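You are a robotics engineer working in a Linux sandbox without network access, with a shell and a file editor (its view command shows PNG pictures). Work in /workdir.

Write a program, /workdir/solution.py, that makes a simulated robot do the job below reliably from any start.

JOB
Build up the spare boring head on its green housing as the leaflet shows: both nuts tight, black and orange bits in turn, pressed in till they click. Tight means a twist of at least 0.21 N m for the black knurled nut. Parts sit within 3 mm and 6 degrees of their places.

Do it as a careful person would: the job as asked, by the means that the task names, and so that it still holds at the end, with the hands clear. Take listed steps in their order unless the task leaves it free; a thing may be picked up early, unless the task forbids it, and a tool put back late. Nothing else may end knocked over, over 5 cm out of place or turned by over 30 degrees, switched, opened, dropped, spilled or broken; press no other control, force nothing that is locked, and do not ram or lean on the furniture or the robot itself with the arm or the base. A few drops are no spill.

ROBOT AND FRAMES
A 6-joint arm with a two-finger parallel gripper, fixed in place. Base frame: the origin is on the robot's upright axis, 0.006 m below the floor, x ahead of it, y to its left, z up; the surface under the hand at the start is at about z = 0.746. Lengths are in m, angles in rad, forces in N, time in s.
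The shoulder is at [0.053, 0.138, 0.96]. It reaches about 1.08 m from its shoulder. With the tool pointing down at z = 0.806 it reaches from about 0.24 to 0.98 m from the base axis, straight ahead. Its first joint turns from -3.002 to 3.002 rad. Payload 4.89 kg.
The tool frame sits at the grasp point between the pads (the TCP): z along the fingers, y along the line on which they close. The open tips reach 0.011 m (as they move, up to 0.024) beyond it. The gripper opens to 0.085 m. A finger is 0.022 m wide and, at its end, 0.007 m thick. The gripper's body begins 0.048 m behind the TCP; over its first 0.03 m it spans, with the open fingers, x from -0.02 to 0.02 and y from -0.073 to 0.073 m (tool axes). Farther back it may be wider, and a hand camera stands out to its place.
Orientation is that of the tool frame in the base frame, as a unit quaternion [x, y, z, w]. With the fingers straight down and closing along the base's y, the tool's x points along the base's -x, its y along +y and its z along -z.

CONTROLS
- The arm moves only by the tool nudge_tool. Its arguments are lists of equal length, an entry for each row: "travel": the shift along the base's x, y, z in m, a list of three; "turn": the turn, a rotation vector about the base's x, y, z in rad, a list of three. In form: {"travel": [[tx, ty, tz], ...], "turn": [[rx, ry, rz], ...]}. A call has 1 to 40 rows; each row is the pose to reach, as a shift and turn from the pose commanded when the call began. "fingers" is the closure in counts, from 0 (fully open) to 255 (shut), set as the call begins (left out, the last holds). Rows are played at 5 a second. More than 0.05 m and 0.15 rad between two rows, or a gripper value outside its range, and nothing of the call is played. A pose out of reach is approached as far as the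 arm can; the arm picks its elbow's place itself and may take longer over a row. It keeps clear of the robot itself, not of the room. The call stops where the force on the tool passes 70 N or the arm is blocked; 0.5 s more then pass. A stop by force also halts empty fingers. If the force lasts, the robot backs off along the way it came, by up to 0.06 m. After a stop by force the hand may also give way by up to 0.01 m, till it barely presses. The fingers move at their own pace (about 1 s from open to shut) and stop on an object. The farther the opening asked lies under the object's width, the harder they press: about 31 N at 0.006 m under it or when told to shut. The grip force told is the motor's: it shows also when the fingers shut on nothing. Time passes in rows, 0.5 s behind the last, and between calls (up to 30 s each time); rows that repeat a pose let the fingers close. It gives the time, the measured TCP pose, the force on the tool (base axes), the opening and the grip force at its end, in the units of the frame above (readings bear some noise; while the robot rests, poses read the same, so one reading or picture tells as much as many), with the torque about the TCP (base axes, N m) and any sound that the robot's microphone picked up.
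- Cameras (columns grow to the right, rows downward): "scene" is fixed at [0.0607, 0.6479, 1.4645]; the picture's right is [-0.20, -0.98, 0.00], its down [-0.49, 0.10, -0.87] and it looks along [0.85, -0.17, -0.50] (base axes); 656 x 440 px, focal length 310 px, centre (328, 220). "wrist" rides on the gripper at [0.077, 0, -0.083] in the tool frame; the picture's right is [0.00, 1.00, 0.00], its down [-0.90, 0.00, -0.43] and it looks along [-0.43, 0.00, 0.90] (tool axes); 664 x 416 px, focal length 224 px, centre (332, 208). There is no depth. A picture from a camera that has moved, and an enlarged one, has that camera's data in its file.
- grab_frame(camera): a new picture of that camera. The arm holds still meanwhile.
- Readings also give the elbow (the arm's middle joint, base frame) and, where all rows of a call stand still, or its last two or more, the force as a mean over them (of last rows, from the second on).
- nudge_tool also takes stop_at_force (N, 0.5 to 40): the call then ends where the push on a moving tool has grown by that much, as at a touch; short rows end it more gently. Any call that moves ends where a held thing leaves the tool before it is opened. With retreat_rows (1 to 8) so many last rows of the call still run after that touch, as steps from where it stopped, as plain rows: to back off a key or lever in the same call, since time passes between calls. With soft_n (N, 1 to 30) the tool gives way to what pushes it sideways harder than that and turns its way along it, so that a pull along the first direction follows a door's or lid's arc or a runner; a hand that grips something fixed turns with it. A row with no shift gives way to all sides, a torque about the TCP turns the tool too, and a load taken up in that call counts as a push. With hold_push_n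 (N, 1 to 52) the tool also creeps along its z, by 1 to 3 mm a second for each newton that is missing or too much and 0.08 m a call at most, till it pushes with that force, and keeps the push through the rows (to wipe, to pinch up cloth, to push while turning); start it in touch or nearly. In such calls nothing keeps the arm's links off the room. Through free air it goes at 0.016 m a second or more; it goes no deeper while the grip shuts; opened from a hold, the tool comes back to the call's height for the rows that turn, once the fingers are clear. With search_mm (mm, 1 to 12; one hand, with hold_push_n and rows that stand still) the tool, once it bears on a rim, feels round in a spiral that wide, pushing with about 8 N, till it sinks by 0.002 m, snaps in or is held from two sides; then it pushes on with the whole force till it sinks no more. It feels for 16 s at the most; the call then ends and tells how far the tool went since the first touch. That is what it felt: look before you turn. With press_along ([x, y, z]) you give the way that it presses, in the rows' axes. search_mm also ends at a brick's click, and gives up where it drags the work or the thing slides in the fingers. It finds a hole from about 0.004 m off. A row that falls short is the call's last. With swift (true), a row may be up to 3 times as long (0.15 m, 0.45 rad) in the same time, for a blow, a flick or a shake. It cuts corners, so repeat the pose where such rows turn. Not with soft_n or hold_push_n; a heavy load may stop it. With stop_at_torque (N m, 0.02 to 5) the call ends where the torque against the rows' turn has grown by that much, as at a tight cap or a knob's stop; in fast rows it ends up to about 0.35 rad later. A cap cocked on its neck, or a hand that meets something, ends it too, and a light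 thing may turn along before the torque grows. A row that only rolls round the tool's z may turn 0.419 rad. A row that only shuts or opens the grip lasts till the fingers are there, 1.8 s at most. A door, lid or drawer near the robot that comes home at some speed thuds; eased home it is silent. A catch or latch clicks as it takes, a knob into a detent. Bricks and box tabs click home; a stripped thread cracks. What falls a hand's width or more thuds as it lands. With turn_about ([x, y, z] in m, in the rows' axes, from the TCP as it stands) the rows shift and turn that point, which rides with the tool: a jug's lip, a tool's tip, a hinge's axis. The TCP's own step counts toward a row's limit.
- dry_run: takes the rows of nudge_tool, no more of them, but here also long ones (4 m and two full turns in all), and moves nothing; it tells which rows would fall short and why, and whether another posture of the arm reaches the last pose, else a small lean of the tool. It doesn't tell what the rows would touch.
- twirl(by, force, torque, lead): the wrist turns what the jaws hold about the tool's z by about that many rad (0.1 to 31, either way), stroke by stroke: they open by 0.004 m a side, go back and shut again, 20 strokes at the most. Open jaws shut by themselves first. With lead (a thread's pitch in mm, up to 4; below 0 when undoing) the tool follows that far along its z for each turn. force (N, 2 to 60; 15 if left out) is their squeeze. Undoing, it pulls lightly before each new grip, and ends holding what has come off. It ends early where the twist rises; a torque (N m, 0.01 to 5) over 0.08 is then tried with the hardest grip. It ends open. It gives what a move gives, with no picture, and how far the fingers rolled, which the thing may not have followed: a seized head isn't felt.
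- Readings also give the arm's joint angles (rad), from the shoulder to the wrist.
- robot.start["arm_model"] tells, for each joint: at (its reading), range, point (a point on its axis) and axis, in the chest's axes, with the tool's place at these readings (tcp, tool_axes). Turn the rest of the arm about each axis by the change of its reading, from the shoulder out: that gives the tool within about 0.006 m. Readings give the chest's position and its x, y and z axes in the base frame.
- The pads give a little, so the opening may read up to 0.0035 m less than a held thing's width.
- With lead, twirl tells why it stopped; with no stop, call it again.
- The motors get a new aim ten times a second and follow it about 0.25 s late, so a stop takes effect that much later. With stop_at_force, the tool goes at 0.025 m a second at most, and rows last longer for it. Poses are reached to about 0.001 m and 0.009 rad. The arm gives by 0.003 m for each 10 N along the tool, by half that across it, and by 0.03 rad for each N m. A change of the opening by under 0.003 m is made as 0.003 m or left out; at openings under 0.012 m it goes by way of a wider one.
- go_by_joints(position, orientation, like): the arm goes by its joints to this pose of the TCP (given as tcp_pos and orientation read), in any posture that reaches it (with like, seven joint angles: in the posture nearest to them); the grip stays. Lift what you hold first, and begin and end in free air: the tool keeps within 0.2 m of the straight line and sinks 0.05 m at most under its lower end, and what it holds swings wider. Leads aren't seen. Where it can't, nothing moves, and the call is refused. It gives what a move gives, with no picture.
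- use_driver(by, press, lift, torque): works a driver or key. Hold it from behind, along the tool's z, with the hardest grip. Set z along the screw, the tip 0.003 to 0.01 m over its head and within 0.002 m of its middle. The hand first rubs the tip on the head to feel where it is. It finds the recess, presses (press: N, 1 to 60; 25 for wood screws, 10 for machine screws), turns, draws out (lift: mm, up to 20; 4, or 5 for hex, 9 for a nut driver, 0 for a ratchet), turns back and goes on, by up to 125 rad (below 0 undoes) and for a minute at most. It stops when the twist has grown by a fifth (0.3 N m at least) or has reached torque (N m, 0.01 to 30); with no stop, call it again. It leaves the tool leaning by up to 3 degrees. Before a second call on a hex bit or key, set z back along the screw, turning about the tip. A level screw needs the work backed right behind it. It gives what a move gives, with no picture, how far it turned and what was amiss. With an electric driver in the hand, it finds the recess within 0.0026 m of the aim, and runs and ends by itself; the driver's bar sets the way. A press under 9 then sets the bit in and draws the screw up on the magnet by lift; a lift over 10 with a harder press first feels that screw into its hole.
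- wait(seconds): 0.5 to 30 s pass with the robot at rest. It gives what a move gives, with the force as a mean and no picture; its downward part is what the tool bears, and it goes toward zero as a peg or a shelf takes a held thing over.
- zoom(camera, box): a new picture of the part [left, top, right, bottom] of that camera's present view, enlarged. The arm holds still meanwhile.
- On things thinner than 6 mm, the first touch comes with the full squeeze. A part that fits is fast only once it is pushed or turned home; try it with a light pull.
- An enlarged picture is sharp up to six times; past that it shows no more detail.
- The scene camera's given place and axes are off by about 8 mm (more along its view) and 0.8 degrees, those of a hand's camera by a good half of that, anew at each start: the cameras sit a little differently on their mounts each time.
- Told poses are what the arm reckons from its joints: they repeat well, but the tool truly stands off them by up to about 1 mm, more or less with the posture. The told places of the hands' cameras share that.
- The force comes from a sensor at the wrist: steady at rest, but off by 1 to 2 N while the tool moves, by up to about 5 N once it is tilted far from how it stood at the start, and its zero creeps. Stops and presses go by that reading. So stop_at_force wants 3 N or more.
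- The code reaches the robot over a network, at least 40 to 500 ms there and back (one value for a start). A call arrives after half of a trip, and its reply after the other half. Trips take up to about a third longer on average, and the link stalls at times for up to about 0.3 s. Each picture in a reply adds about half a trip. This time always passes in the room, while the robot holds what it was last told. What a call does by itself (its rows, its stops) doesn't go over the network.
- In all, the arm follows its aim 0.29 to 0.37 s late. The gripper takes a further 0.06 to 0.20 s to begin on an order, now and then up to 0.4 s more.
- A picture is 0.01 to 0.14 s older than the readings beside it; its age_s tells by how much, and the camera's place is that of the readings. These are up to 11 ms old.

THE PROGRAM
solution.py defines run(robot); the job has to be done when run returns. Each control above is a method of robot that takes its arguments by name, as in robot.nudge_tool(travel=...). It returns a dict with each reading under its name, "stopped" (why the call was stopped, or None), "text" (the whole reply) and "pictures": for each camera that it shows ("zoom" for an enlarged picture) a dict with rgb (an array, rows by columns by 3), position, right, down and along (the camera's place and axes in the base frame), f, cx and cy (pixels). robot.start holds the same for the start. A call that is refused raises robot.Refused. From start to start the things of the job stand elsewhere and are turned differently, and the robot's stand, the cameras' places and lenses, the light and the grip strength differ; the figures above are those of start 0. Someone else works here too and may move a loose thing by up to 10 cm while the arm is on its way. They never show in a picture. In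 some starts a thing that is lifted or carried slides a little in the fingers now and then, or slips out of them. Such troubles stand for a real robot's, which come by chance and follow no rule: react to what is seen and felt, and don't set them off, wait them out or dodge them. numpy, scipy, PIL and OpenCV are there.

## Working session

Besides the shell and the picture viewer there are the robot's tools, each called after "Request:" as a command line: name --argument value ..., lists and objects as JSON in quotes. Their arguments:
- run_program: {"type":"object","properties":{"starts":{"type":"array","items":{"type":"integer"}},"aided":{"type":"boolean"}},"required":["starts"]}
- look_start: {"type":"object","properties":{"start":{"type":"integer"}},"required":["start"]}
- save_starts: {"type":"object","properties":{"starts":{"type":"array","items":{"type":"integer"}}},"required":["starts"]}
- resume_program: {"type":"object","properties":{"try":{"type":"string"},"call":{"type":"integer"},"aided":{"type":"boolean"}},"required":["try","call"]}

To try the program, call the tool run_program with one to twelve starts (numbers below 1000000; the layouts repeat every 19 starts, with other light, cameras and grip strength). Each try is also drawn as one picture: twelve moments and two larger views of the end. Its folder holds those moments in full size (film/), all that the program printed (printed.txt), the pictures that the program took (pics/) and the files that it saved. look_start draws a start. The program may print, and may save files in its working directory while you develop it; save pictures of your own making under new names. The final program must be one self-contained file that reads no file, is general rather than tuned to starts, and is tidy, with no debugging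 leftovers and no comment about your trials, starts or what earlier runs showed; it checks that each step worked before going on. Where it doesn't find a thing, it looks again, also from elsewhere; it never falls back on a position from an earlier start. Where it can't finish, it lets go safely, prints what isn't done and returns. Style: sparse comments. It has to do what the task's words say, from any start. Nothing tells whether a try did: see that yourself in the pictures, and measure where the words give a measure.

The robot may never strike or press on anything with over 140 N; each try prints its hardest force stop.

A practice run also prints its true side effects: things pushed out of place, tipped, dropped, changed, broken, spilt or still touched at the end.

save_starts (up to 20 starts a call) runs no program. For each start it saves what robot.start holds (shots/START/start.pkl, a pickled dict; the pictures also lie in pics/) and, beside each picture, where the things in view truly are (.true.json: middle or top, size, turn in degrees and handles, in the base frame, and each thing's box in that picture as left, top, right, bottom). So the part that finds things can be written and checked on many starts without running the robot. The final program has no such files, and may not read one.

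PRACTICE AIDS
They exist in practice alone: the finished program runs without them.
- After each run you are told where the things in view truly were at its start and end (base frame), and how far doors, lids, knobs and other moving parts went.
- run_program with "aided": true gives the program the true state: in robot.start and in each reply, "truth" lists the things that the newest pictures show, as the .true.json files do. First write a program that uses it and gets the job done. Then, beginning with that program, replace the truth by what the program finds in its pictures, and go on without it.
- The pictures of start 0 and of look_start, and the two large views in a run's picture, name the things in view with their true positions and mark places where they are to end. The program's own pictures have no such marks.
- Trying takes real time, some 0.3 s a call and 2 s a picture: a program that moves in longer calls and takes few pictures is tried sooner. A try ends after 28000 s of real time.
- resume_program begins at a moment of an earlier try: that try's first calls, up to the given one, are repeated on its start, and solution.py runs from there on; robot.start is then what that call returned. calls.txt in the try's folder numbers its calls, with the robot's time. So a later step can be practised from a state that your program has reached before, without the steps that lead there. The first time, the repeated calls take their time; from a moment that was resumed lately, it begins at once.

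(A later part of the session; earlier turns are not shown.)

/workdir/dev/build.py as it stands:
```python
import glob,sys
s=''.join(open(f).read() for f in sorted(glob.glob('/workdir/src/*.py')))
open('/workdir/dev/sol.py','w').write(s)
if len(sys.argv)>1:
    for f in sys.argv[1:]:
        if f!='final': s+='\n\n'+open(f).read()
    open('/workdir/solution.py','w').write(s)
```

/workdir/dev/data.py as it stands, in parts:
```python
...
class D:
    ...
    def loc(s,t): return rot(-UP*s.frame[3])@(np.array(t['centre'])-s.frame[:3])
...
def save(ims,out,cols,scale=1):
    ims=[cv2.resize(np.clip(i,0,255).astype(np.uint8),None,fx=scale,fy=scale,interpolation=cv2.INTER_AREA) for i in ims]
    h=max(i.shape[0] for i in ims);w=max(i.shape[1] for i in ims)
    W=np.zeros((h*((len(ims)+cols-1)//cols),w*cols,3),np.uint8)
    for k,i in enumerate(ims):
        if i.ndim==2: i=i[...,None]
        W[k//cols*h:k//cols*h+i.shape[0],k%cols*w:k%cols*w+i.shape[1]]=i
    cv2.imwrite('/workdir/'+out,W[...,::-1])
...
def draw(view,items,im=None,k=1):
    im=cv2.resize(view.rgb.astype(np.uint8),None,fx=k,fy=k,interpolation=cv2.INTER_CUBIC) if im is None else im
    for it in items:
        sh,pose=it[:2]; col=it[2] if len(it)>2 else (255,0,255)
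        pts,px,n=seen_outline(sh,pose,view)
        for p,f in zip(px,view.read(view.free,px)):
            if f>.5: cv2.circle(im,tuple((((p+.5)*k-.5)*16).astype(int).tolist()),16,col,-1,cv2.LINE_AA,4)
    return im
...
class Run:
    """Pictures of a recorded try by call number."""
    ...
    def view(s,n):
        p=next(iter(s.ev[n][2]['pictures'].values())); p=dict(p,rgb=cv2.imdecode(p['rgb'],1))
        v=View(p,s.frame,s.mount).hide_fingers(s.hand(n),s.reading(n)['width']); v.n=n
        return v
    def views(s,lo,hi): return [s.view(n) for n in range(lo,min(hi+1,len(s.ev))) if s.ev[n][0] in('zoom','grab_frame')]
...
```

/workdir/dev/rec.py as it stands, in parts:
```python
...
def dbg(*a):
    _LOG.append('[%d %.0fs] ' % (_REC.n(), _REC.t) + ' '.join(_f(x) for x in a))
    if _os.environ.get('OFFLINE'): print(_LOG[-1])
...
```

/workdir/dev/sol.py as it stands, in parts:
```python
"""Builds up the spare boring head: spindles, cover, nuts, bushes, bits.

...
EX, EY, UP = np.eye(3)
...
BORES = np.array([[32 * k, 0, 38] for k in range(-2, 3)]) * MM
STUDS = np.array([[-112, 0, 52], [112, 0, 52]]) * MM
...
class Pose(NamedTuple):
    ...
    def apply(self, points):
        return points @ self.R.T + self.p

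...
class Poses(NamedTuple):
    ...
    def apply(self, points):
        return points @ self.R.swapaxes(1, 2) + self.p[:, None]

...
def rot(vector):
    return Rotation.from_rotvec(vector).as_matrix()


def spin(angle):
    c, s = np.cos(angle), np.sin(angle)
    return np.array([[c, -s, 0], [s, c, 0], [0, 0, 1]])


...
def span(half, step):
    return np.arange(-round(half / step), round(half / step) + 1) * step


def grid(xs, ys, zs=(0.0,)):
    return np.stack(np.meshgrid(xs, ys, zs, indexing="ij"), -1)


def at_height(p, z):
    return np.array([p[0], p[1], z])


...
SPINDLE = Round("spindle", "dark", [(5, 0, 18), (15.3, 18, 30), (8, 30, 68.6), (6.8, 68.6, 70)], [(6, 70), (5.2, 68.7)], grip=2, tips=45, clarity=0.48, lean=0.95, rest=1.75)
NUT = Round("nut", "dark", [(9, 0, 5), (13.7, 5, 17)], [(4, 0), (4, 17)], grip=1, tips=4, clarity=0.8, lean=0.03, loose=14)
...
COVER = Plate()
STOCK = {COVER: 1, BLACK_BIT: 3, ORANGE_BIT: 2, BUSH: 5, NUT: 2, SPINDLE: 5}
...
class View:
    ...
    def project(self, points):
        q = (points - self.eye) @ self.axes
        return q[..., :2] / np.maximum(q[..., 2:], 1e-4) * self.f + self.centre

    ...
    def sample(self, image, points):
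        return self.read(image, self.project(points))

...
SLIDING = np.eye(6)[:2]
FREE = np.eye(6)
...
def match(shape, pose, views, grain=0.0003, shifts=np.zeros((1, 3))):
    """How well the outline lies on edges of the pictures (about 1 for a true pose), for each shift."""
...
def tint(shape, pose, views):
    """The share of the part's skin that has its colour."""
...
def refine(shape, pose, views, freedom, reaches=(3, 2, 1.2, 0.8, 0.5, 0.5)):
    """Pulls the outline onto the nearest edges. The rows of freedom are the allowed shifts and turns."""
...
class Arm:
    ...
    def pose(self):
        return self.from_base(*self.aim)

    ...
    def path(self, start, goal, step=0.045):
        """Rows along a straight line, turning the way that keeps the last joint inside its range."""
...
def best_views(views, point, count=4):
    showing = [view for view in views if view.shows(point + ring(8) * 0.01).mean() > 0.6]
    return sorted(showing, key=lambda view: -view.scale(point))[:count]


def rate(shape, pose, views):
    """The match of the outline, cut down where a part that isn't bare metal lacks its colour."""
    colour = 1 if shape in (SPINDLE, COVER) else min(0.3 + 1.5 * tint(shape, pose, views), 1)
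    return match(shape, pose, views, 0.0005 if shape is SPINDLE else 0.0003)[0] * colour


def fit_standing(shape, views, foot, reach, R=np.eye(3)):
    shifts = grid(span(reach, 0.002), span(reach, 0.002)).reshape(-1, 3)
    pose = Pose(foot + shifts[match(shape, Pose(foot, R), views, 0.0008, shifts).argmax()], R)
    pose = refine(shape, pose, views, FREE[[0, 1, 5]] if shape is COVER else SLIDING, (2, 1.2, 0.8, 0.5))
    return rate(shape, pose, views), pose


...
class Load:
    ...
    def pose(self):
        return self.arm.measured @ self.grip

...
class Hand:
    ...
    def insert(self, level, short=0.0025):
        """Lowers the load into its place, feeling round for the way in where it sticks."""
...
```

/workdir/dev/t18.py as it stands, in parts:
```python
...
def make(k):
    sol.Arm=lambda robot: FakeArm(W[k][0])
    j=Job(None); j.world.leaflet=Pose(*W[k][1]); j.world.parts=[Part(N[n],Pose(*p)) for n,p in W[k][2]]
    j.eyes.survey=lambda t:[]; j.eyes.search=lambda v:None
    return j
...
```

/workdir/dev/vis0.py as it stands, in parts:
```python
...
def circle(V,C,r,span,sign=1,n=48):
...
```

View /workdir/runs/013_start2/film.png

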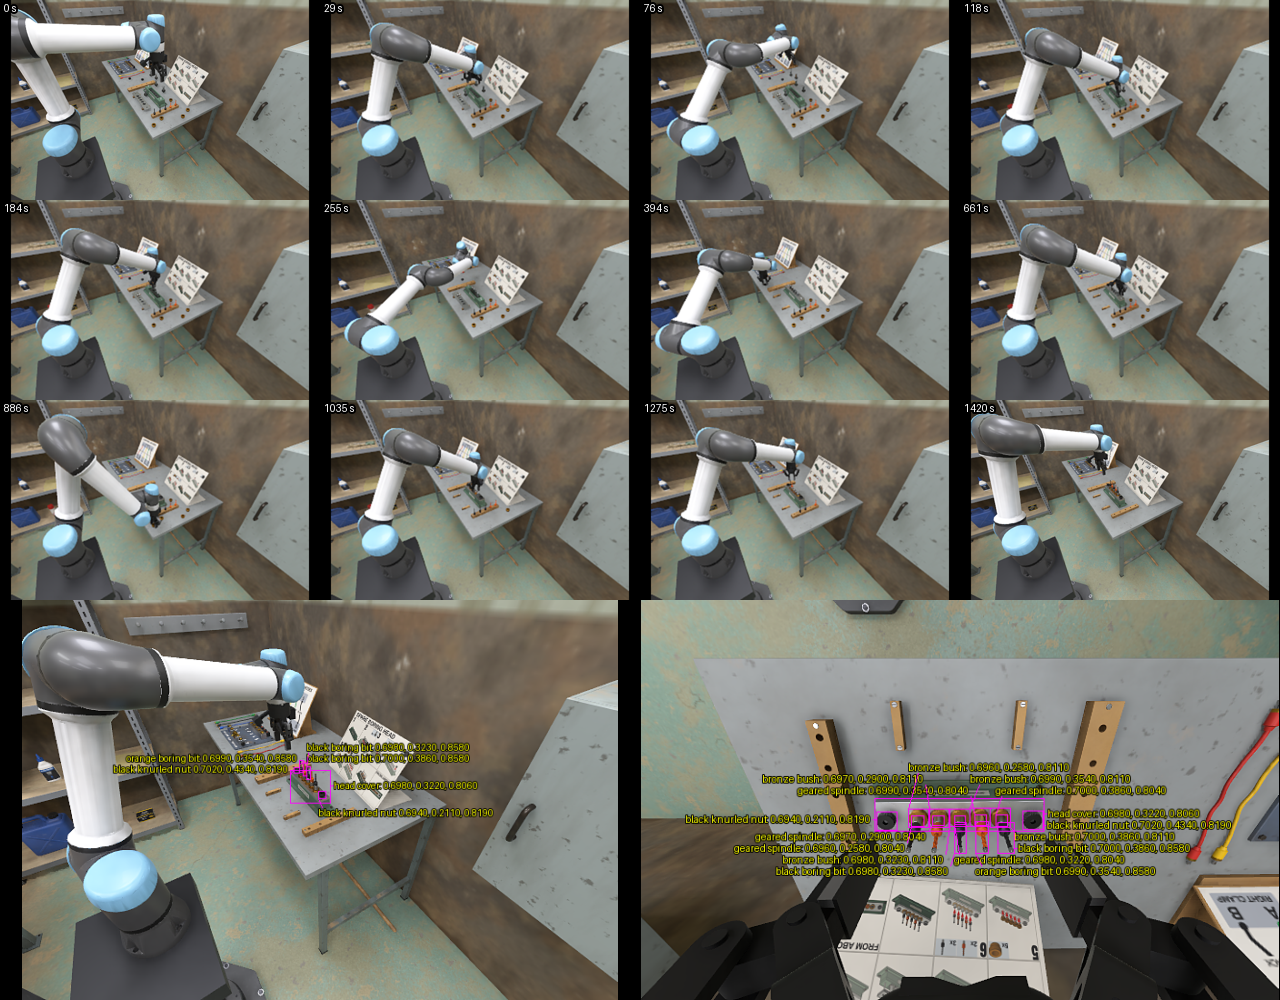

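```bash
cd /workdir; cat > dev/lg.sh <<'E'
#!/bin/bash
# usage: lg.sh RUN FROM TO [grep -v pattern]
sed 's/np.float64//g; s/  */ /g; s/\[ /[/g; s/ ax \[0. 0. 1.\]//; s/ slant 0//; s/; the commanded pose.*//' /workdir/runs/$1/dbg.txt | awk -v a=$2 -v b=$3 '{n=substr($1,2)+0; if(n>=a&&n<=b)print}' | grep -Ev "${4:-zzzz}" | cut -c1-210
E
chmod +x dev/lg.sh; dev/lg.sh 013_start5 380 900 'settle|> pick|likeness [0-9. ]*$'; echo; dev/lg.sh 013_start0 380 900 'settle|> pick|likeness [0-9. ]*$| take '; echo;  dev/lg.sh 013_start9 70 480 'settle|likeness [0-9. ]*$'
```

```text
[391 785s] lower 6 left 3.0 [-64.2 -0. 56. ] [-0.3 0.2 1.1]
[409 807s] take 1.08 [57.4 81.6 0. ] ([57.4 81.6 30.6] yaw 120) clear 12.1 w 0.0296 grip [-0.5 -0. 29.7] lean 0
[421 821s] lower 6 left 7.4 [-32.7 0.1 60.4] [-0.4 -0.1 0.2]
[425 839s] STOPPED stopped in row 2: it sank and bears again, or is held from two sides
[428 842s] lower 6 left 3.4 [-32.9 0.6 56.4] [-0.7 0.3 0.8]
[446 863s] > recover MISHAP the bush isn't properly in the fingers ([43.6 140. 30.9] yaw 170) 0.0
[461 878s] take_stock missing {}
[475 896s] take 1.09 [-10.2 92.2 0. ] ([-10.2 92.2 30.6] yaw 100) clear 14.7 w 0.0292 grip [0.3 -0. 30.9] lean 0
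[487 911s] lower 6 left 5.1 [-0. 0.3 58.1] [-0.5 -0.2 -0.1]
[494 935s] lower 6 left 1.8 [0.8 0.1 54.8] [-3. 1.7 1.2]
[512 956s] take 1.08 [154. 167.5 0. ] ([154. 167.5 30.6] yaw 170) clear 30.0 w 0.0292 grip [-0.4 -0. 30.8] lean 0
[524 970s] lower 6 left 2.9 [32. 0.2 55.9] [-0.7 -0.3 -1.1]
[542 991s] take 1.08 [93.8 160.6 0. ] ([93.8 160.6 30.6] yaw 170) clear 30.0 w 0.0292 grip [0. -0. 30.7] lean 0
[554 1006s] lower 6 left 4.7 [64.2 0.2 57.7] [-0.8 0.1 -1.4]
[565 1020s] heights [-0.4 0.5 -0.4] [-0.2 1. 3.9] [0.6 0.4 2.2] [0.1 0.8 3.1] [0.6 0.5 5.3] [0.67 0.74 0.77 0.75 0.8 ]
[579 1036s] take 0.76 [-32.2 0.4 56.9] ([-32.2 0.4 91.5] yaw 180) clear 6.8 w 0.0292 grip [0.2 0. 34.7] lean 0
[591 1049s] lower 6 left 5.4 [-31.7 0.3 58.4] [-1.1 0.5 0.5]
[598 1073s] lower 6 left 1.5 [-31.3 0.9 54.5] [-2.8 -2.9 0.9]
[615 1090s] take 0.63 [31.9 0.3 56.1] ([31.9 0.3 90.7] yaw 180) clear 6.1 w 0.0292 grip [-0.5 -0. 35.4] lean 0
[627 1103s] lower 6 left 2.5 [32.1 0.5 55.5] [-0.6 0.1 -1.4]
[644 1120s] take 0.74 [64.2 0.1 58.3] ([64.2 0.1 88.9] yaw 180) clear 4.2 w 0.0292 grip [-0.1 0. 30.8] lean 0
[656 1134s] lower 6 left 5.4 [64.1 0.6 58.4] [-0.6 -0.2 -1.1]
[663 1157s] lower 6 left 2.0 [63.9 0.8 55. ] [-2. -1.6 1.3]
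[674 1171s] heights [-0.4 0.5 -0.8] [0.6 1. 1.8] [0.7 0.2 2.4] [0.7 0.8 3.1] [0.2 0.9 2.5] [0.72 0.73 0.79 0.77 0.72]
[679 1178s] > recover MISHAP the bush is no longer where it was ([32.7 0.8 116.4] yaw 180) 0.042
[690 1192s] heights [-0.5 0.8 -1. ] [0.6 1.3 1.3] [0.8 0.7 1.6] [0.8 1.2 2.3] [0.5 1.4 1.4] [0.7 0.71 0.79 0.79 0.73]
[698 1200s] heights [-0.3 0.5 -0.3] [0.7 1. 2.1] [0.6 0.3 2.4] [0.7 0.9 2.9] [0.3 1. 2.1] [0.7 0.71 0.79 0.78 0.73]
[712 1216s] take 0.62 [32.6 0.2 55.9] ([32.6 0.2 90.5] yaw 180) clear 5.8 w 0.0292 grip [0.2 0. 34.7] lean 0
[724 1230s] lower 6 left 2.9 [32. 0.4 55.9] [-0.8 -0.3 -1.4]
[735 1243s] heights [-0.2 0.4 -0.5] [0.7 1. 2.1] [0.8 0.2 2.6] [0.2 0.1 3.4] [0.1 0.7 2.7] [0.71 0.72 0.79 0.77 0.71]

[389 741s] lower 6 left 4.5 [-63.9 0.4 57.5] [-2.2 -0.1 -0.8]
[419 776s] lower 6 left 5.8 [-32.3 0.2 58.8] [-1.6 -0.3 -1.4]
[423 790s] STOPPED stopped in row 2: it sank and bears again, or is held from two sides
[426 793s] lower 6 left 2.9 [-31.7 -0.1 55.9] [-1.3 0.4 1. ]
[456 828s] lower 6 left 1.5 [-0.3 0.2 54.5] [-1.2 -0.2 0.5]
[486 862s] lower 6 left 1.2 [31.9 0.2 54.2] [-1. 0.3 0.7]
[516 897s] lower 6 left 4.8 [63.7 0.1 57.8] [-0.9 -0.2 -1.4]
[527 910s] heights [0.4 0.6 4.2] [0.7 0.4 3. ] [0.4 0.9 -0.7] [0.4 0.9 -0.8] [0.4 0.7 5.3] [0.66 0.65 0.65 0.66 0.71]
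[553 938s] lower 6 left 4.6 [-64.5 0.3 57.6] [-0.5 0.6 -1.4]
[582 966s] lower 6 left 4.0 [-32.3 -0.5 57. ] [-0.8 -0.4 -1.5]
[611 994s] lower 6 left 7.4 [64.3 0.2 60.4] [-0.7 0.5 -0.5]
[614 996s] likeness 0.48 0.64 781 SLID [1.2 -0. 2.4] 4.6
[618 1017s] lower 6 left -0.5 [65.3 -0.3 52.5] [-2.5 -4.4 0.3]
[629 1030s] heights [0. 0.8 5.2] [0.2 0.1 5.1] [0.3 0.7 -0.1] [0.3 0.7 -0.2] [0.2 0.3 2.5] [0.66 0.65 0.64 0.66 0.67]
[655 1057s] lower 6 left 3.4 [-64.1 -0.4 56.4] [-1.3 0.7 -0.4]
[684 1086s] lower 6 left 8.0 [-31.8 0.1 61. ] [-0.4 -0.3 -0. ]
[691 1108s] lower 6 left 1.5 [-32.2 0.1 54.5] [-3.2 0.4 -0.5]
[720 1137s] lower 6 left 7.5 [64.4 -0.2 60.5] [-1. -1.2 -0.8]
[727 1160s] lower 6 left 0.8 [64.2 0.1 53.8] [-0.7 -0.1 0.4]
[738 1172s] heights [0. -0.1 3.1] [0.4 0.5 1.4] [0.4 0.8 -0.6] [0.5 0.8 -0.5] [0.3 0.3 0.7] [0.64 0.63 0.68 0.66 0.66]
[764 1199s] lower 6 left -0.4 [-64.7 0.3 52.6] [-0.8 0.1 0.3]

[77 68s] take_stock missing {'spindle': 1}
[89 98s] inspect spindle [-0.2329 0.1819 0.0166] 1.0859 ([-231.8 152.5 10.3] ax [-0.007 0.974 0.227]) {'spindle': 1}
[89 98s] > pick spindle ([39.5 102.1 0. ])
[103 118s] take 1.01 [39.7 102. 0. ] ([39.7 102. 69.3] yaw -170) clear 30.0 w 0.016 grip [-0.3 -0. 69.8] lean 0
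[116 133s] lower 6 left 0.0 [64.1 0.6 20. ] [0.8 0.4 0.3]
[118 136s] > pick spindle ([-304.4 -107.5 0. ])
[132 155s] take 0.9 [-303.8 -106.6 0. ] ([-303.8 -106.6 69.3] yaw -140) clear 26.7 w 0.0148 grip [-0.7 -0. 69.8] lean 1
[134 156s] STOPPED stopped in row 3: the held thing left the tool
[135 158s] > recover MISHAP the spindle isn't properly in the fingers ([-303.4 -106.7 152.5] yaw -140 slant 1) 0.0
[150 174s] take_stock missing {}
[150 174s] > pick spindle ([-302.7 -107.4 0. ])
[164 192s] take 0.94 [-303.1 -106.8 0. ] ([-303.1 -106.8 69.3] yaw 100) clear 30.0 w 0.0157 grip [-0. 0. 69.6] lean 0
[177 208s] lower 6 left 0.0 [31.8 0.2 20. ] [2.4 1.5 0.6]
[179 211s] > pick spindle ([-135. 65.2 0. ])
[193 228s] take 1.14 [-134.8 65.3 0. ] ([-134.8 65.3 69.3] yaw 40) clear 13.1 w 0.0157 grip [0.5 -0. 69.7] lean 0
[206 243s] lower 6 left 0.1 [0.1 0.4 20.1] [0.2 0.5 -0. ]
[208 246s] > pick spindle ([-361.1 -62.8 0. ])
[222 262s] take 1.01 [-360.7 -62.5 0. ] ([-360.7 -62.5 69.3] yaw 60) clear 30.0 w 0.016 grip [0.5 0. 68.7] lean 0
[235 279s] lower 6 left 0.2 [-32.4 -0. 20.2] [0.8 0.5 0.1]
[237 282s] > pick spindle ([-231.8 152.5 10.3] ax [-0.007 0.974 0.227])
[251 300s] take 0.99 [-231.8 152.5 10.3] ([-232.2 197.6 36.1] yaw 90 slant 13) clear 6.7 w 0.0143 grip [50.2 -0. 14.4] lean 90
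[264 314s] STOPPED stopped in row 2: the held thing left the tool
[264 314s] > recover MISHAP the spindle isn't properly in the fingers ([-339.2 34.7 43.9] yaw 60 slant 11) 0.0
[279 329s] take_stock missing {'spindle': 1}
[291 350s] inspect spindle [-0.1246 -0.1435 0.0327] 0.0 ([-104.7 -141.9 14.4] ax [-0.864 0.106 0.493]) {'spindle': 1}
[304 368s] inspect spindle [-0.353 0.0202 0.0144] 0.9673 ([-365. -6.8 20. ] ax [0.493 0.853 -0.173]) {'spindle': 1}
[304 368s] > pick spindle ([-365. -6.8 20. ] ax [0.493 0.853 -0.173])
[319 393s] take 1.25 [-365. -6.8 20. ] ([-331.2 51.8 26.5] yaw 60 slant 47) clear 8.3 w 0.0157 grip [41.1 0. 54.1] lean 52
[332 411s] lower 6 left -0.2 [-64.2 -0.1 19.8] [1.6 2.4 -2.9]
[343 424s] heights [0.4 1. -0.2] [-0.5 0.8 -0.2] [-0.6 0.4 0. ] [-0.7 0.1 0.1] [-0.1 0.7 0.2] [0.89 0.92 0.91 0.91 0.94]
[343 424s] > pick cover ([-0. -130. 16.])
[357 442s] take 0.99 [0.2 -130.2 16. ] ([0.2 -130.2 39.2] yaw 180) clear 21.0 w 0.0521 grip [-0.3 0. 23. ] lean 0
[369 457s] lower 6 left 0.1 [-0.1 0.5 52.1] [-0.1 0.9 -1.9]
[381 472s] heights [-0.7 0.7 -0.2] [0.72]
[381 472s] > pick nut ([-262.8 -172.4 0. ])
[395 493s] take 0.95 [-262.8 -172.5 0. ] ([-262.8 -172.5 27.8] yaw 170) clear 9.3 w 0.0272 grip [-0. 0. 27.6] lean 0
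[397 494s] STOPPED stopped in row 3: the held thing left the tool
[398 496s] > recover MISHAP the nut isn't properly in the fingers ([-262.4 -172.3 110.5] yaw 170) 0.0
[413 510s] take_stock missing {}
[413 510s] > pick nut ([-232.3 -206.8 0. ])
[418 516s] > recover MISHAP the nut is no longer where it was ([-232.3 -206.8 105.5] yaw 100) 0.04
[433 530s] take_stock missing {}
[433 530s] > pick nut ([-232.2 -206.9 0. ])
[438 536s] > recover MISHAP the nut is no longer where it was ([-232.2 -206.9 105.7] yaw 110) 0.0392
[453 550s] take_stock missing {}
[453 550s] > pick nut ([-232.2 -207.1 0. ])
[458 556s] > recover MISHAP the nut is no longer where it was ([-232.2 -207.1 105.7] yaw 110) 0.0392
[473 569s] take_stock missing {}
[473 569s] > pick nut ([-232.2 -207. 0. ])
[478 575s] > recover MISHAP the nut is no longer where it was ([-232.2 -207. 105.5] yaw 110) 0.0395
```

```bash
cd /workdir; dev/lg.sh 013_start5 215 380 '> pick|likeness [0-9. ]*$|STOP'; echo; dev/lg.sh 013_start0 215 380 '> pick|likeness [0-9. ]*$|STOP'; cat > dev/t22.py <<'E'
import sys; sys.path.insert(0,'/workdir/dev')
from data import *
r=Run('runs/013_start0')
V=r.views(517,527)+r.views(375,386)[-1:]+r.views(500,512)[-1:]
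print([v.n for v in V]); print(r.ev[527][2]['truth'][6])
save([v.rgb for v in V],'a.png',2)
E
python3 dev/t22.py
```

```text
[218 252s] settle ([-64.1 -0. 113.5] yaw 30) [0.5 -0.1 -0.2]
[220 255s] lower 6 left 0.1 [-63.6 -0.1 20.1] [-0.6 0.4 0.5]
[231 268s] heights [-0.1 0.5 -0.4] [-0. 0.4 -0.5] [-0.1 0.5 -0.1] [-0.4 -0.2 0.4] [0.1 0.4 0.2] [1.06 0.92 1. 0.96 0.94]
[240 278s] settle ([0.2 -129.9 93.1] yaw 180) [0.2 0.1 0. ]
[245 285s] take 1.0 [0.2 -129.9 16. ] ([0.2 -129.9 39.2] yaw 180) clear 30.0 w 0.052 grip [-0.5 0. 23.2] lean 0
[255 295s] settle ([0.5 -0. 119.2] yaw 180) [-0.3 -0.4 -0.5]
[257 299s] lower 6 left 0.3 [-0.3 0. 52.3] [-0.9 0.3 -2.7]
[269 314s] heights [-0.2 0.1 0.1] [0.79]
[278 327s] settle ([-153.5 97.4 97.7] yaw 140) [-0.3 0.1 -0.9]
[283 334s] take 1.08 [-153.5 97.4 0. ] ([-153.5 97.4 27.8] yaw 140) clear 9.7 w 0.028 grip [0.1 -0. 28. ] lean 0
[293 344s] settle ([-112.1 0.1 108. ] yaw 135) [-0.1 -0. -0.8]
[295 346s] lower 6 left 7.6 [-111.8 -0. 69.6] [-0.5 1. 0.6]
[307 523s] bears_twist True [(0.0, -0.398), (0.12, -0.4), (-0.15, -0.386), (0.01, -0.394)]
[317 532s] settle ([-55.8 166.3 97.8] yaw 120) [0.5 -0. 0.2]
[322 540s] take 0.95 [-55.8 166.3 0. ] ([-55.8 166.3 27.8] yaw 120) clear 24.7 w 0.0272 grip [0. 0. 27.5] lean 0
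[333 551s] settle ([112. -0.1 107.5] yaw 120) [0.3 -0.5 -0.4]
[335 554s] lower 6 left 7.9 [112.5 -0.1 69.9] [1.6 0.2 0.7]
[347 731s] bears_twist True [(0.01, -0.311), (0.08, -0.311), (-0.11, -0.295), (0.01, -0.295)]
[365 750s] heights [0. -0. -0.7] [0.2 0.1 -0.5] [0.97 0.9 ]
[374 761s] settle ([321.1 59. 97.3] yaw 100) [-0.1 0.5 0.5]
[379 768s] take 1.09 [321.1 59. 0. ] ([321.1 59. 30.6] yaw 100) clear 30.0 w 0.0296 grip [0.4 0. 29.7] lean 0

[218 226s] settle ([-51. -0. 115.4] yaw 180 slant 23) [0.4 0.3 0. ]
[220 230s] lower 6 left -0.2 [-64.4 -0. 19.8] [-2.8 0.5 1.8]
[231 244s] heights [-0.1 -0.2 0.5] [-0.4 0.2 0.6] [-0.1 0.2 0.6] [-0.4 0.4 0.4] [0.2 0.4 0.2] [0.97 0.88 0.92 0.89 0.95]
[240 253s] settle ([0.1 -130.4 93.1] yaw 180) [0.6 -0.1 0.1]
[245 260s] take 0.96 [0.1 -130.4 16. ] ([0.1 -130.4 39.2] yaw 180) clear 19.3 w 0.0519 grip [-0.5 0. 23.3] lean 0
[255 269s] settle ([0.6 -0. 119.3] yaw 180) [-0.4 0.4 0.1]
[257 274s] lower 6 left -0.1 [0.3 0. 51.9] [-1.7 -0.5 -2. ]
[269 287s] heights [0. 0.4 0.1] [0.7]
[278 297s] settle ([-150.4 102.8 97.5] yaw 130) [-0.2 0.1 -0.6]
[283 304s] take 0.95 [-150.4 102.8 0. ] ([-150.4 102.8 27.8] yaw 130) clear 9.8 w 0.0276 grip [-0.1 0. 28.6] lean 0
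[293 313s] settle ([-111.9 -0.1 108.6] yaw 135) [-0.5 0.4 -0.3]
[295 316s] lower 6 left 7.7 [-112.2 -0.1 69.7] [-2.2 0.1 1.2]
[307 490s] bears_twist True [(0.0, -0.094), (0.08, -0.094), (-0.2, -0.07), (-0.01, -0.079)]
[317 500s] settle ([-388.1 -105. 97.8] yaw 140) [0.2 0.2 -0.3]
[322 507s] take 0.93 [-388.1 -105. 0. ] ([-388.1 -105. 27.8] yaw 140) clear 24.7 w 0.0273 grip [0. -0. 27.9] lean 0
[333 520s] settle ([112. -0.1 107.9] yaw 90) [0.1 0.2 -0.3]
[335 522s] lower 6 left 7.6 [112. -0.2 69.6] [-1.9 -0.1 0.8]
[345 692s] bears_twist True [(0.0, -0.648), (0.11, -0.648), (-0.16, -0.635), (-0.01, -0.641)]
[363 710s] heights [0. -0.1 -0.5] [0.1 -0.2 -0.4] [0.82 0.88]
[372 720s] settle ([34.8 -193.4 97.3] yaw 130) [-0. -0. 0.6]
[377 727s] take 1.07 [34.8 -193.4 0. ] ([34.8 -193.4 30.6] yaw 130) clear 23.4 w 0.0288 grip [0.6 -0. 30.3] lean 0
[523, 527, 383, 510]
{'name': 'bronze bush', 'centre': [0.671, 0.261, 0.813], 'size': [0.03, 0.03, 0.018], 'yaw': 79.0, 'tilt': 0, 'foot_top_z': [0.804, 0.823]}
```

View /workdir/a.png

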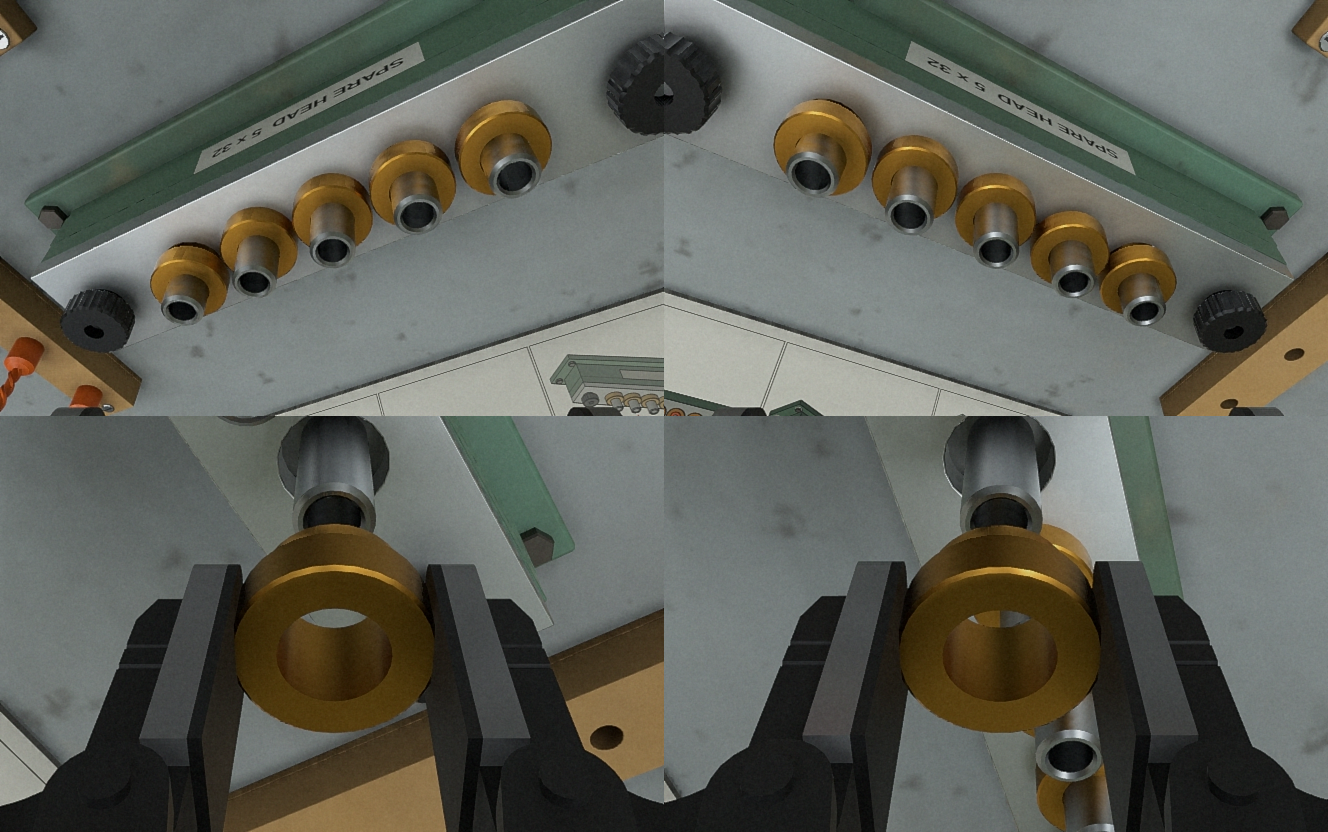

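```bash
cd /workdir; cat > dev/t22.py <<'E'
import sys; sys.path.insert(0,'/workdir/dev')
from data import *
ims=[]
def plan(v,c,z,half=.017,res=.0001):
    g=grid(span(half,res),span(half,res))[:,:,0].transpose(1,0,2)[::-1]+at_height(c,z)
    im=v.sample(v.rgb,g).astype(np.uint8).copy(); n=len(im)//2
    return im,n
for s,a,b,c in ((0,269,363,527),(5,269,365,565),(2,269,421,578)):
    r=Run('runs/013_start%d'%s)
    for tag,V in (('before',r.views(a-10,a)),('nuts',r.views(b-17,b)),('bush',r.views(c-10,c))):
        p=refine(COVER,Pose(UP*.052),V,FREE[[0,1,5]],(1.2,.8,.5,.5))
        sp=[refine(SPINDLE,Pose(at_height(q,.02)),V,SLIDING,(.8,.5,.5)).p-at_height(q,.02) for q in BORES]
        print(s,tag,len(V),(p.p[:2]*1000).round(2),'yaw@112 %.2f'%(p.R[1,0]*112),'spindles',(np.array(sp)[:,:2].T*1000).round(1).tolist())
    print([ [t['centre'],t['yaw']] for n in (a,b,c) for t in r.ev[n][2]['truth'] if 'cover' in t['name']], r.frame)
    for v in r.views(a-10,a):
        for q in STUDS:
            im,n=plan(v,q,.062,.008,.00005); cv2.circle(im,(n,n),91,(255,0,255),1); ims.append(im)
save(ims,'a.png',4)
E
python3 dev/t22.py
```

```text
0 before 2 [0.06 0.49] yaw@112 -0.29 spindles [[0.0, -0.5, -0.2, -0.3, 0.0], [0.3, 0.6, 0.6, 0.6, 0.1]]
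0 nuts 4 [0.09 0.43] yaw@112 -0.22 spindles [[0.3, -0.2, 0.0, 0.6, -0.2], [0.3, 0.3, 0.0, -0.5, -0.1]]
0 bush 2 [-0.02  0.06] yaw@112 -0.31 spindles [[0.3, 0.4, 0.2, 0.2, 0.2], [0.4, 0.2, 0.5, 0.5, 0.3]]
[[[0.673, 0.325, 0.803], -92.0], [[0.673, 0.325, 0.803], -92.0], [[0.673, 0.325, 0.803], -92.0]] [ 0.67328725  0.32539363  0.74614713 -1.60839437]
5 before 2 [-0.15  0.3 ] yaw@112 -0.01 spindles [[0.2, -0.2, 0.3, 0.2, 0.1], [0.4, 0.3, 0.4, 0.2, 0.2]]
5 nuts 4 [-0.31  0.1 ] yaw@112 0.24 spindles [[0.3, 0.0, 0.0, -0.1, -0.3], [-0.1, -0.2, 0.0, 0.0, 0.1]]
5 bush 2 [0.08 0.03] yaw@112 -0.18 spindles [[-0.2, -0.2, 0.2, 0.1, 0.2], [0.3, 0.4, 0.1, 0.1, 0.2]]
[[[0.605, 0.238, 0.801], -87.0], [[0.605, 0.238, 0.801], -87.0], [[0.605, 0.237, 0.801], -87.0]] [ 0.60511369  0.23824085  0.74436138 -1.5181176 ]
2 before 2 [-0.14 -0.22] yaw@112 0.27 spindles [[-0.4, 0.1, -0.5, -0.4, -0.0], [0.0, 0.4, 0.2, 0.0, 0.2]]
2 nuts 4 [-0.23 -0.28] yaw@112 0.18 spindles [[-0.2, 0.3, 0.0, -0.4, -0.2], [0.0, 0.4, 0.0, -0.4, -0.0]]
2 bush 2 [ 0.03 -0.2 ] yaw@112 0.24 spindles [[-0.0, 0.2, -0.0, 0.0, -0.1], [-0.0, 0.1, 0.3, 0.2, 0.3]]
[[[0.698, 0.322, 0.806], -92.0], [[0.698, 0.322, 0.806], -92.0], [[0.698, 0.322, 0.806], -92.0]] [ 0.69806151  0.32242929  0.7489495  -1.60276209]
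```

View /workdir/a.png

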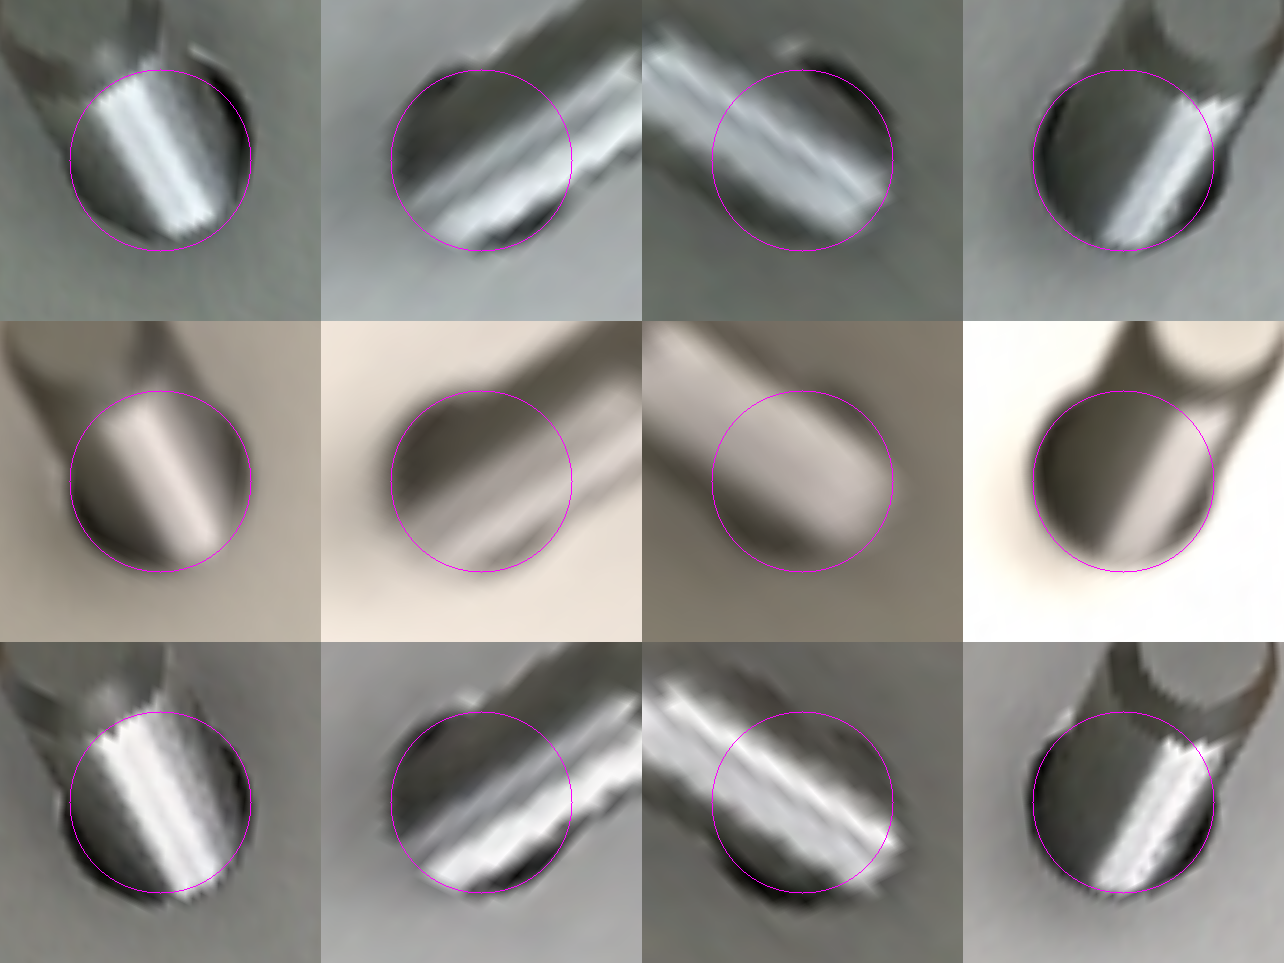

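```bash
cd /workdir; cat > dev/t22.py <<'E'
import sys; sys.path.insert(0,'/workdir/dev')
from data import *
for s,ns in ((0,(527,629,738)),(5,(565,674,735)),(2,(578,615,652))):
    r=Run('runs/013_start%d'%s); S=set()
    for n in ns:
        T=r.ev[n][2]['truth']; loc=lambda t: spin(-r.frame[3])@(t['centre']-r.frame[:3])
        for t in T:
            if 'bush' in t['name']:
                q=loc(t); sp=min((u for u in T if 'spindle' in u['name']),key=lambda u:abs(loc(u)[0]-q[0]))
                S.add((round(q[2]*1000-62),round(q[0]/.032),round((t['yaw']-np.degrees(r.frame[3]))%90),t['tilt'],'sp',round((sp['yaw']-np.degrees(r.frame[3]))%90),sp['tilt']))
    print(s,sorted(S)); print(r.frame.tolist(),r.mount.tolist())
E
python3 dev/t22.py; sed -n '525,530p' runs/013_start0/calls.txt | cut -c1-150; head -3 runs/013_start0/calls.txt | cut -c1-150
```

```text
0 [(0, 0, 68, 0, 'sp', 25, 0), (0, 1, 38, 0, 'sp', 53, 0), (0, 2, 1, 0, 'sp', 85, 0), (2, -1, 0, 1, 'sp', 85, 0), (2, 2, 88, 0, 'sp', 83, 0), (3, -2, 15, 0, 'sp', 50, 0), (4, -1, 6, 0, 'sp', 83, 0), (5, -2, 10, 1, 'sp', 51, 0), (5, -2, 15, 0, 'sp', 51, 0), (5, -1, 1, 0, 'sp', 84, 0), (5, 2, 81, 0, 'sp', 81, 0)]
[0.6732872497855742, 0.3253936347211966, 0.7461471287630349, -1.6083943715641866] [-0.0013020305171089592, 0.001926195593555855, 0.014151024049747433, -0.0007867471266007572, 0.001144801887092367, -0.0011313535437735534]
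5 [(0, -2, 54, 0, 'sp', 78, 0), (2, -1, 15, 0, 'sp', 77, 0), (3, 0, 76, 0, 'sp', 14, 0), (3, 1, 18, 0, 'sp', 60, 0), (3, 2, 14, 1, 'sp', 42, 0), (4, 1, 18, 0, 'sp', 60, 0), (4, 1, 18, 1, 'sp', 60, 0), (5, -1, 14, 0, 'sp', 76, 0), (6, 2, 11, 0, 'sp', 39, 0)]
[0.6051136906811424, 0.23824084636143292, 0.7443613807683006, -1.5181175993684553] [-0.0011648769853603441, 0.0017606941320101562, 0.012240551060676409, 0.0030753644798963637, 0.0011322009721314533, 0.00012290387119016395]
2 [(0, -2, 36, 0, 'sp', 6, 0), (0, -1, 20, 0, 'sp', 48, 0), (0, 0, 55, 0, 'sp', 37, 0), (0, 1, 26, 0, 'sp', 84, 0), (0, 2, 34, 0, 'sp', 46, 0), (5, 1, 19, 0, 'sp', 84, 0), (5, 1, 89, 0, 'sp', 84, 0)]
[0.698061510353222, 0.3224292855211798, 0.748949496197654, -1.6027620880371027] [-0.0024075133736583807, 0.0015389990225402497, 0.007955790458349427, -0.004412526666400487, 0.006598333224433702, 0.00252432324772553]
525 909.5 s nudge_tool
526 910.4 s nudge_tool
527 910.4 s zoom
528 913.1 s nudge_tool
529 913.2 s dry_run
530 915.7 s nudge_tool
1 0.1 s grab_frame
2 2.5 s nudge_tool
3 2.6 s grab_frame
```

```bash
cd /workdir; cat > dev/t22.py <<'E'
import sys; sys.path.insert(0,'/workdir/dev')
from data import *
r=Run('runs/013_start9'); v=r.view(418); print([t for t in r.ev[418][2]['truth'] if 'nut' in t['name']])
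foot=np.array([-.2323,-.2068,0]); ims=[]
F=rot(EY*np.pi)
for V in ([v],best_views(r.views(399,413),foot)):
    s,p=fit_standing(NUT,V,foot,.008); s2,p2=fit_standing(NUT,V,foot+UP*.017,.008,F); print(s,s2,tint(NUT,p,V))
    for v in V:
        c=v.project(p.apply(NUT.middle)).astype(int)*2; ims.append(np.pad(draw(v,[(NUT,p)],k=2),((170,170),(170,170),(0,0)))[c[1]:c[1]+340,c[0]:c[0]+340])
r=Run('runs/013_start5')
for v in r.views(430,446): ims.append(cv2.resize(v.rgb,None,fx=.51,fy=.51)); print(v.n,[(spin(-r.frame[3])@(t['centre']-r.frame[:3])*1000).round() for t in r.ev[v.n][2]['truth'] if 'bush' in t['name']])
save(ims,'a.png',4)
for n in range(436,447): print(n,r.ev[n][0],r.ev[n][2].get('time'),r.ev[n][2].get('width'))
E
python3 dev/t22.py
```

```text
[{'name': 'black knurled nut', 'centre': [0.601, 0.628, 0.742], 'size': [0.028, 0.028, 0.017], 'yaw': 72.0, 'tilt': 0, 'foot_top_z': [0.734, 0.751]}, {'name': 'black knurled nut', 'centre': [0.277, 0.488, 0.742], 'size': [0.028, 0.028, 0.017], 'yaw': -164.0, 'tilt': 180, 'foot_top_z': [0.734, 0.751]}]
0.5201608716232183 0.8009522873082057 0.9999999166666736
1.0342281313623891 0.8931323504909706 0.659965178912914
437 [array([-32.,   1.,  67.]), array([155., 167.,  10.]), array([-9., 91., 10.]), array([-64.,   0.,  62.]), array([ 45., 141.,  10.])]
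445 [array([-32.,   1.,  67.]), array([155., 167.,  10.]), array([-9., 91., 10.]), array([-64.,   0.,  62.]), array([ 95., 160.,  10.])]
436 nudge_tool 851.1 0.042
437 zoom None None
438 nudge_tool 852.4 0.042
439 nudge_tool 853.4 0.042
440 nudge_tool 854.3 0.042
441 nudge_tool 855.3 0.042
442 nudge_tool 858.7 0.042
443 nudge_tool 860.7 0.0
444 nudge_tool 861.6 0.0
445 zoom None None
446 nudge_tool 863.1 0.0
```

View /workdir/a.png

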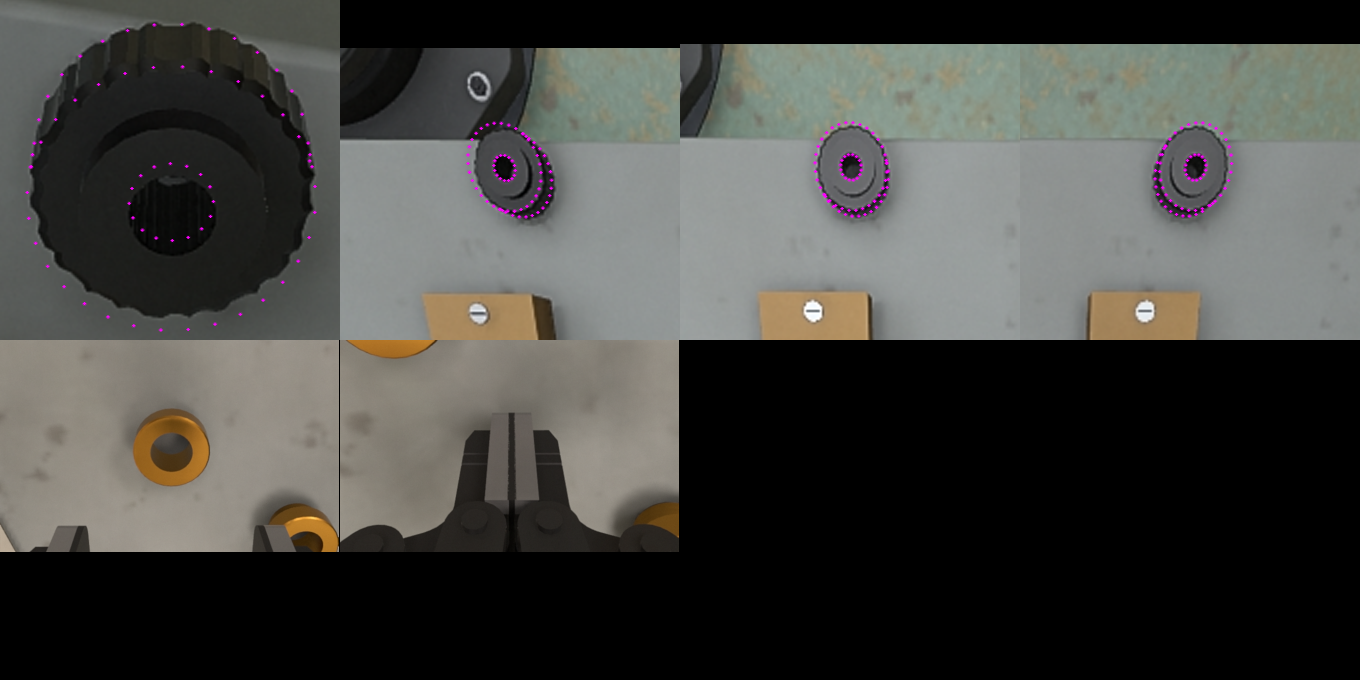

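```bash
cd /workdir; cat > dev/t23.py <<'E'
import sys; sys.path.insert(0,'/workdir/dev')
from data import *
F=rot(EY*np.pi); N={s.name:s for s in STOCK}
def both(sh,v,foot):
    return '%.2f/%.2f'%(fit_standing(sh,[v],foot,.008)[0],fit_standing(sh,[v],foot+UP*sh.height,.008,F)[0])
for s in (0,2,5,9):
    r=Run('runs/013_start%d'%s); o=[]
    for n,tag,k in r.notes:
        if tag=='take' and k['shape'] in('nut','bush') and k['pose'][0][2]<.001:
            o.append(k['shape'][0]+both(N[k['shape']],r.views(n-13,n-3)[-1],k['pose'][0]))
    print(s,*o)
print([both(NUT,r.view(n),np.array([-.2323,-.2068,0])) for n in range(418,600,40)])
E
python3 dev/t23.py
```

```text
0 n0.96/0.42 n0.93/0.43 b1.07/0.45 b1.08/0.48 b1.07/0.48 b1.08/0.44 b1.08/0.49
2 n0.90/0.37 n0.97/0.35 n0.86/0.36 n0.94/0.46 b1.09/0.53 b1.09/0.49 b1.08/0.50 b1.07/0.48 b1.09/0.49
5 n1.08/0.44 n0.95/0.52 b1.09/0.60 b1.08/0.53 b1.09/0.57 b1.08/0.48 b1.08/0.50
9 n0.95/0.30
['0.52/0.80', '0.52/0.83', '0.55/0.82', '0.55/0.81', '0.52/0.83']
```

```bash
cd /workdir; cat > dev/t24.py <<'E'
import sys; sys.path.insert(0,'/workdir/dev')
from t18 import *
j=make(0)
def fit(seat,views):
    shifts = grid(span(0.001, 0.0005), span(0.001, 0.0005), np.arange(-0.003, 0.04, 0.0005)).reshape(-1, 3)
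    pose = Pose(seat.foot + shifts[match(seat.shape, Pose(seat.foot), views, shifts=shifts).argmax()])
    pose = refine(seat.shape, pose, views, FREE if seat.shape is COVER else FREE[:3], (0.8, 0.5, 0.5))
    return '%.2f@%.0f'%(rate(seat.shape, pose, views),(pose.p-seat.foot)[2]*1000)
for s,c in ((0,527),(5,565),(2,578)):
    r=Run('runs/013_start%d'%s)
    cal=r.views(5,38)
    for k,V in ((0,[cal[2],cal[5]]),(1,r.views(221,231)),(2,r.views(259,269)),(3,r.views(259,269)),(4,r.views(c-10,c))):
        print(s,j.steps[k][0].shape.name,*[fit(q,V) for q in j.steps[k]])
E
python3 dev/t24.py; grep -h -B1 -A1 "left the tool" runs/011_*/dbg.txt | cut -c1-150 | sed 's/  */ /g'
```

```text
0 spindle 0.15@29 0.30@-1 0.33@6 0.27@8 0.10@27
0 cover 0.12@4
0 nut 0.06@25 0.04@25
0 bush 0.09@6 0.08@5 0.10@5 0.09@5 0.08@8
0 black bit 0.08@2 0.08@2 0.09@-1 0.06@5 0.05@2
5 spindle 0.22@-3 0.18@29 0.17@13 0.11@26 0.13@-6
5 cover 0.09@4
5 nut 0.20@35 0.05@25
5 bush 0.09@6 0.11@6 0.15@6 0.10@6 0.13@7
5 black bit 0.06@3 0.07@4 0.09@-2 0.08@0 0.07@3
2 spindle 0.11@25 0.30@-1 0.29@1 0.25@6 0.21@25
2 cover 0.12@5
2 nut 0.02@24 0.07@36
2 bush 0.09@6 0.10@5 0.10@6 0.10@8 0.08@8
2 black bit 0.08@-1 0.07@-0 0.09@-1 0.05@2 0.05@2
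[129 159s] take 0.79 ([-17.3 106.8 0. ] ax [0. 0. 1.]) ([-17.3 106.8 69.3] yaw 80 slant 0) clear 30.0 w 0.0155 grip ([-0.1 -0. 69.4] ax [ 0.002 0
[131 161s] STOPPED stopped in row 3: the held thing left the tool; the commanded pose is now the measured one
[132 163s] > recover MISHAP the spindle isn't properly in the fingers ([-17.1 106.6 152.1] yaw 80 slant 0) 0.0
--
[302 438s] take 1.1 ([21. 99.2 20.2] ax [-0.949 -0.257 -0.181]) ([-35.5 87.8 31.5] yaw -164 slant 27) clear 7.1 w 0.0147 grip ([47.2 -0. 35.8] ax 
[306 444s] STOPPED stopped in row 2: the held thing left the tool; the commanded pose is now the measured one
[307 445s] > recover MISHAP the spindle isn't properly in the fingers ([-28.5 85.5 65.3] yaw -165 slant 15) 0.0
--
[341 563s] take 1.16 ([-72.1 130.5 19.6] ax [ 0.852 0.491 -0.179]) ([-22.4 154.6 31.8] yaw -150 slant 20) clear 9.8 w 0.016 grip ([-48.3 -0. 29.
[343 595s] STOPPED stopped in row 3: the held thing left the tool; the commanded pose is now the measured one
[344 596s] > recover MISHAP the spindle isn't properly in the fingers ([-22.4 154.3 116.6] yaw -150 slant 20) 0.0
--
[586 846s] take 1.13 ([-63.3 139.6 20.4] ax [ 0.864 0.468 -0.185]) ([ -9.5 164.3 31.7] yaw -153 slant 15) clear 8.1 w 0.0148 grip ([-56.3 0. 22
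[590 880s] STOPPED stopped in row 2: the held thing left the tool; the commanded pose is now the measured one
[591 882s] > recover MISHAP the spindle isn't properly in the fingers ([ 54.6 139.7 65. ] yaw -165 slant 0) 0.0
```

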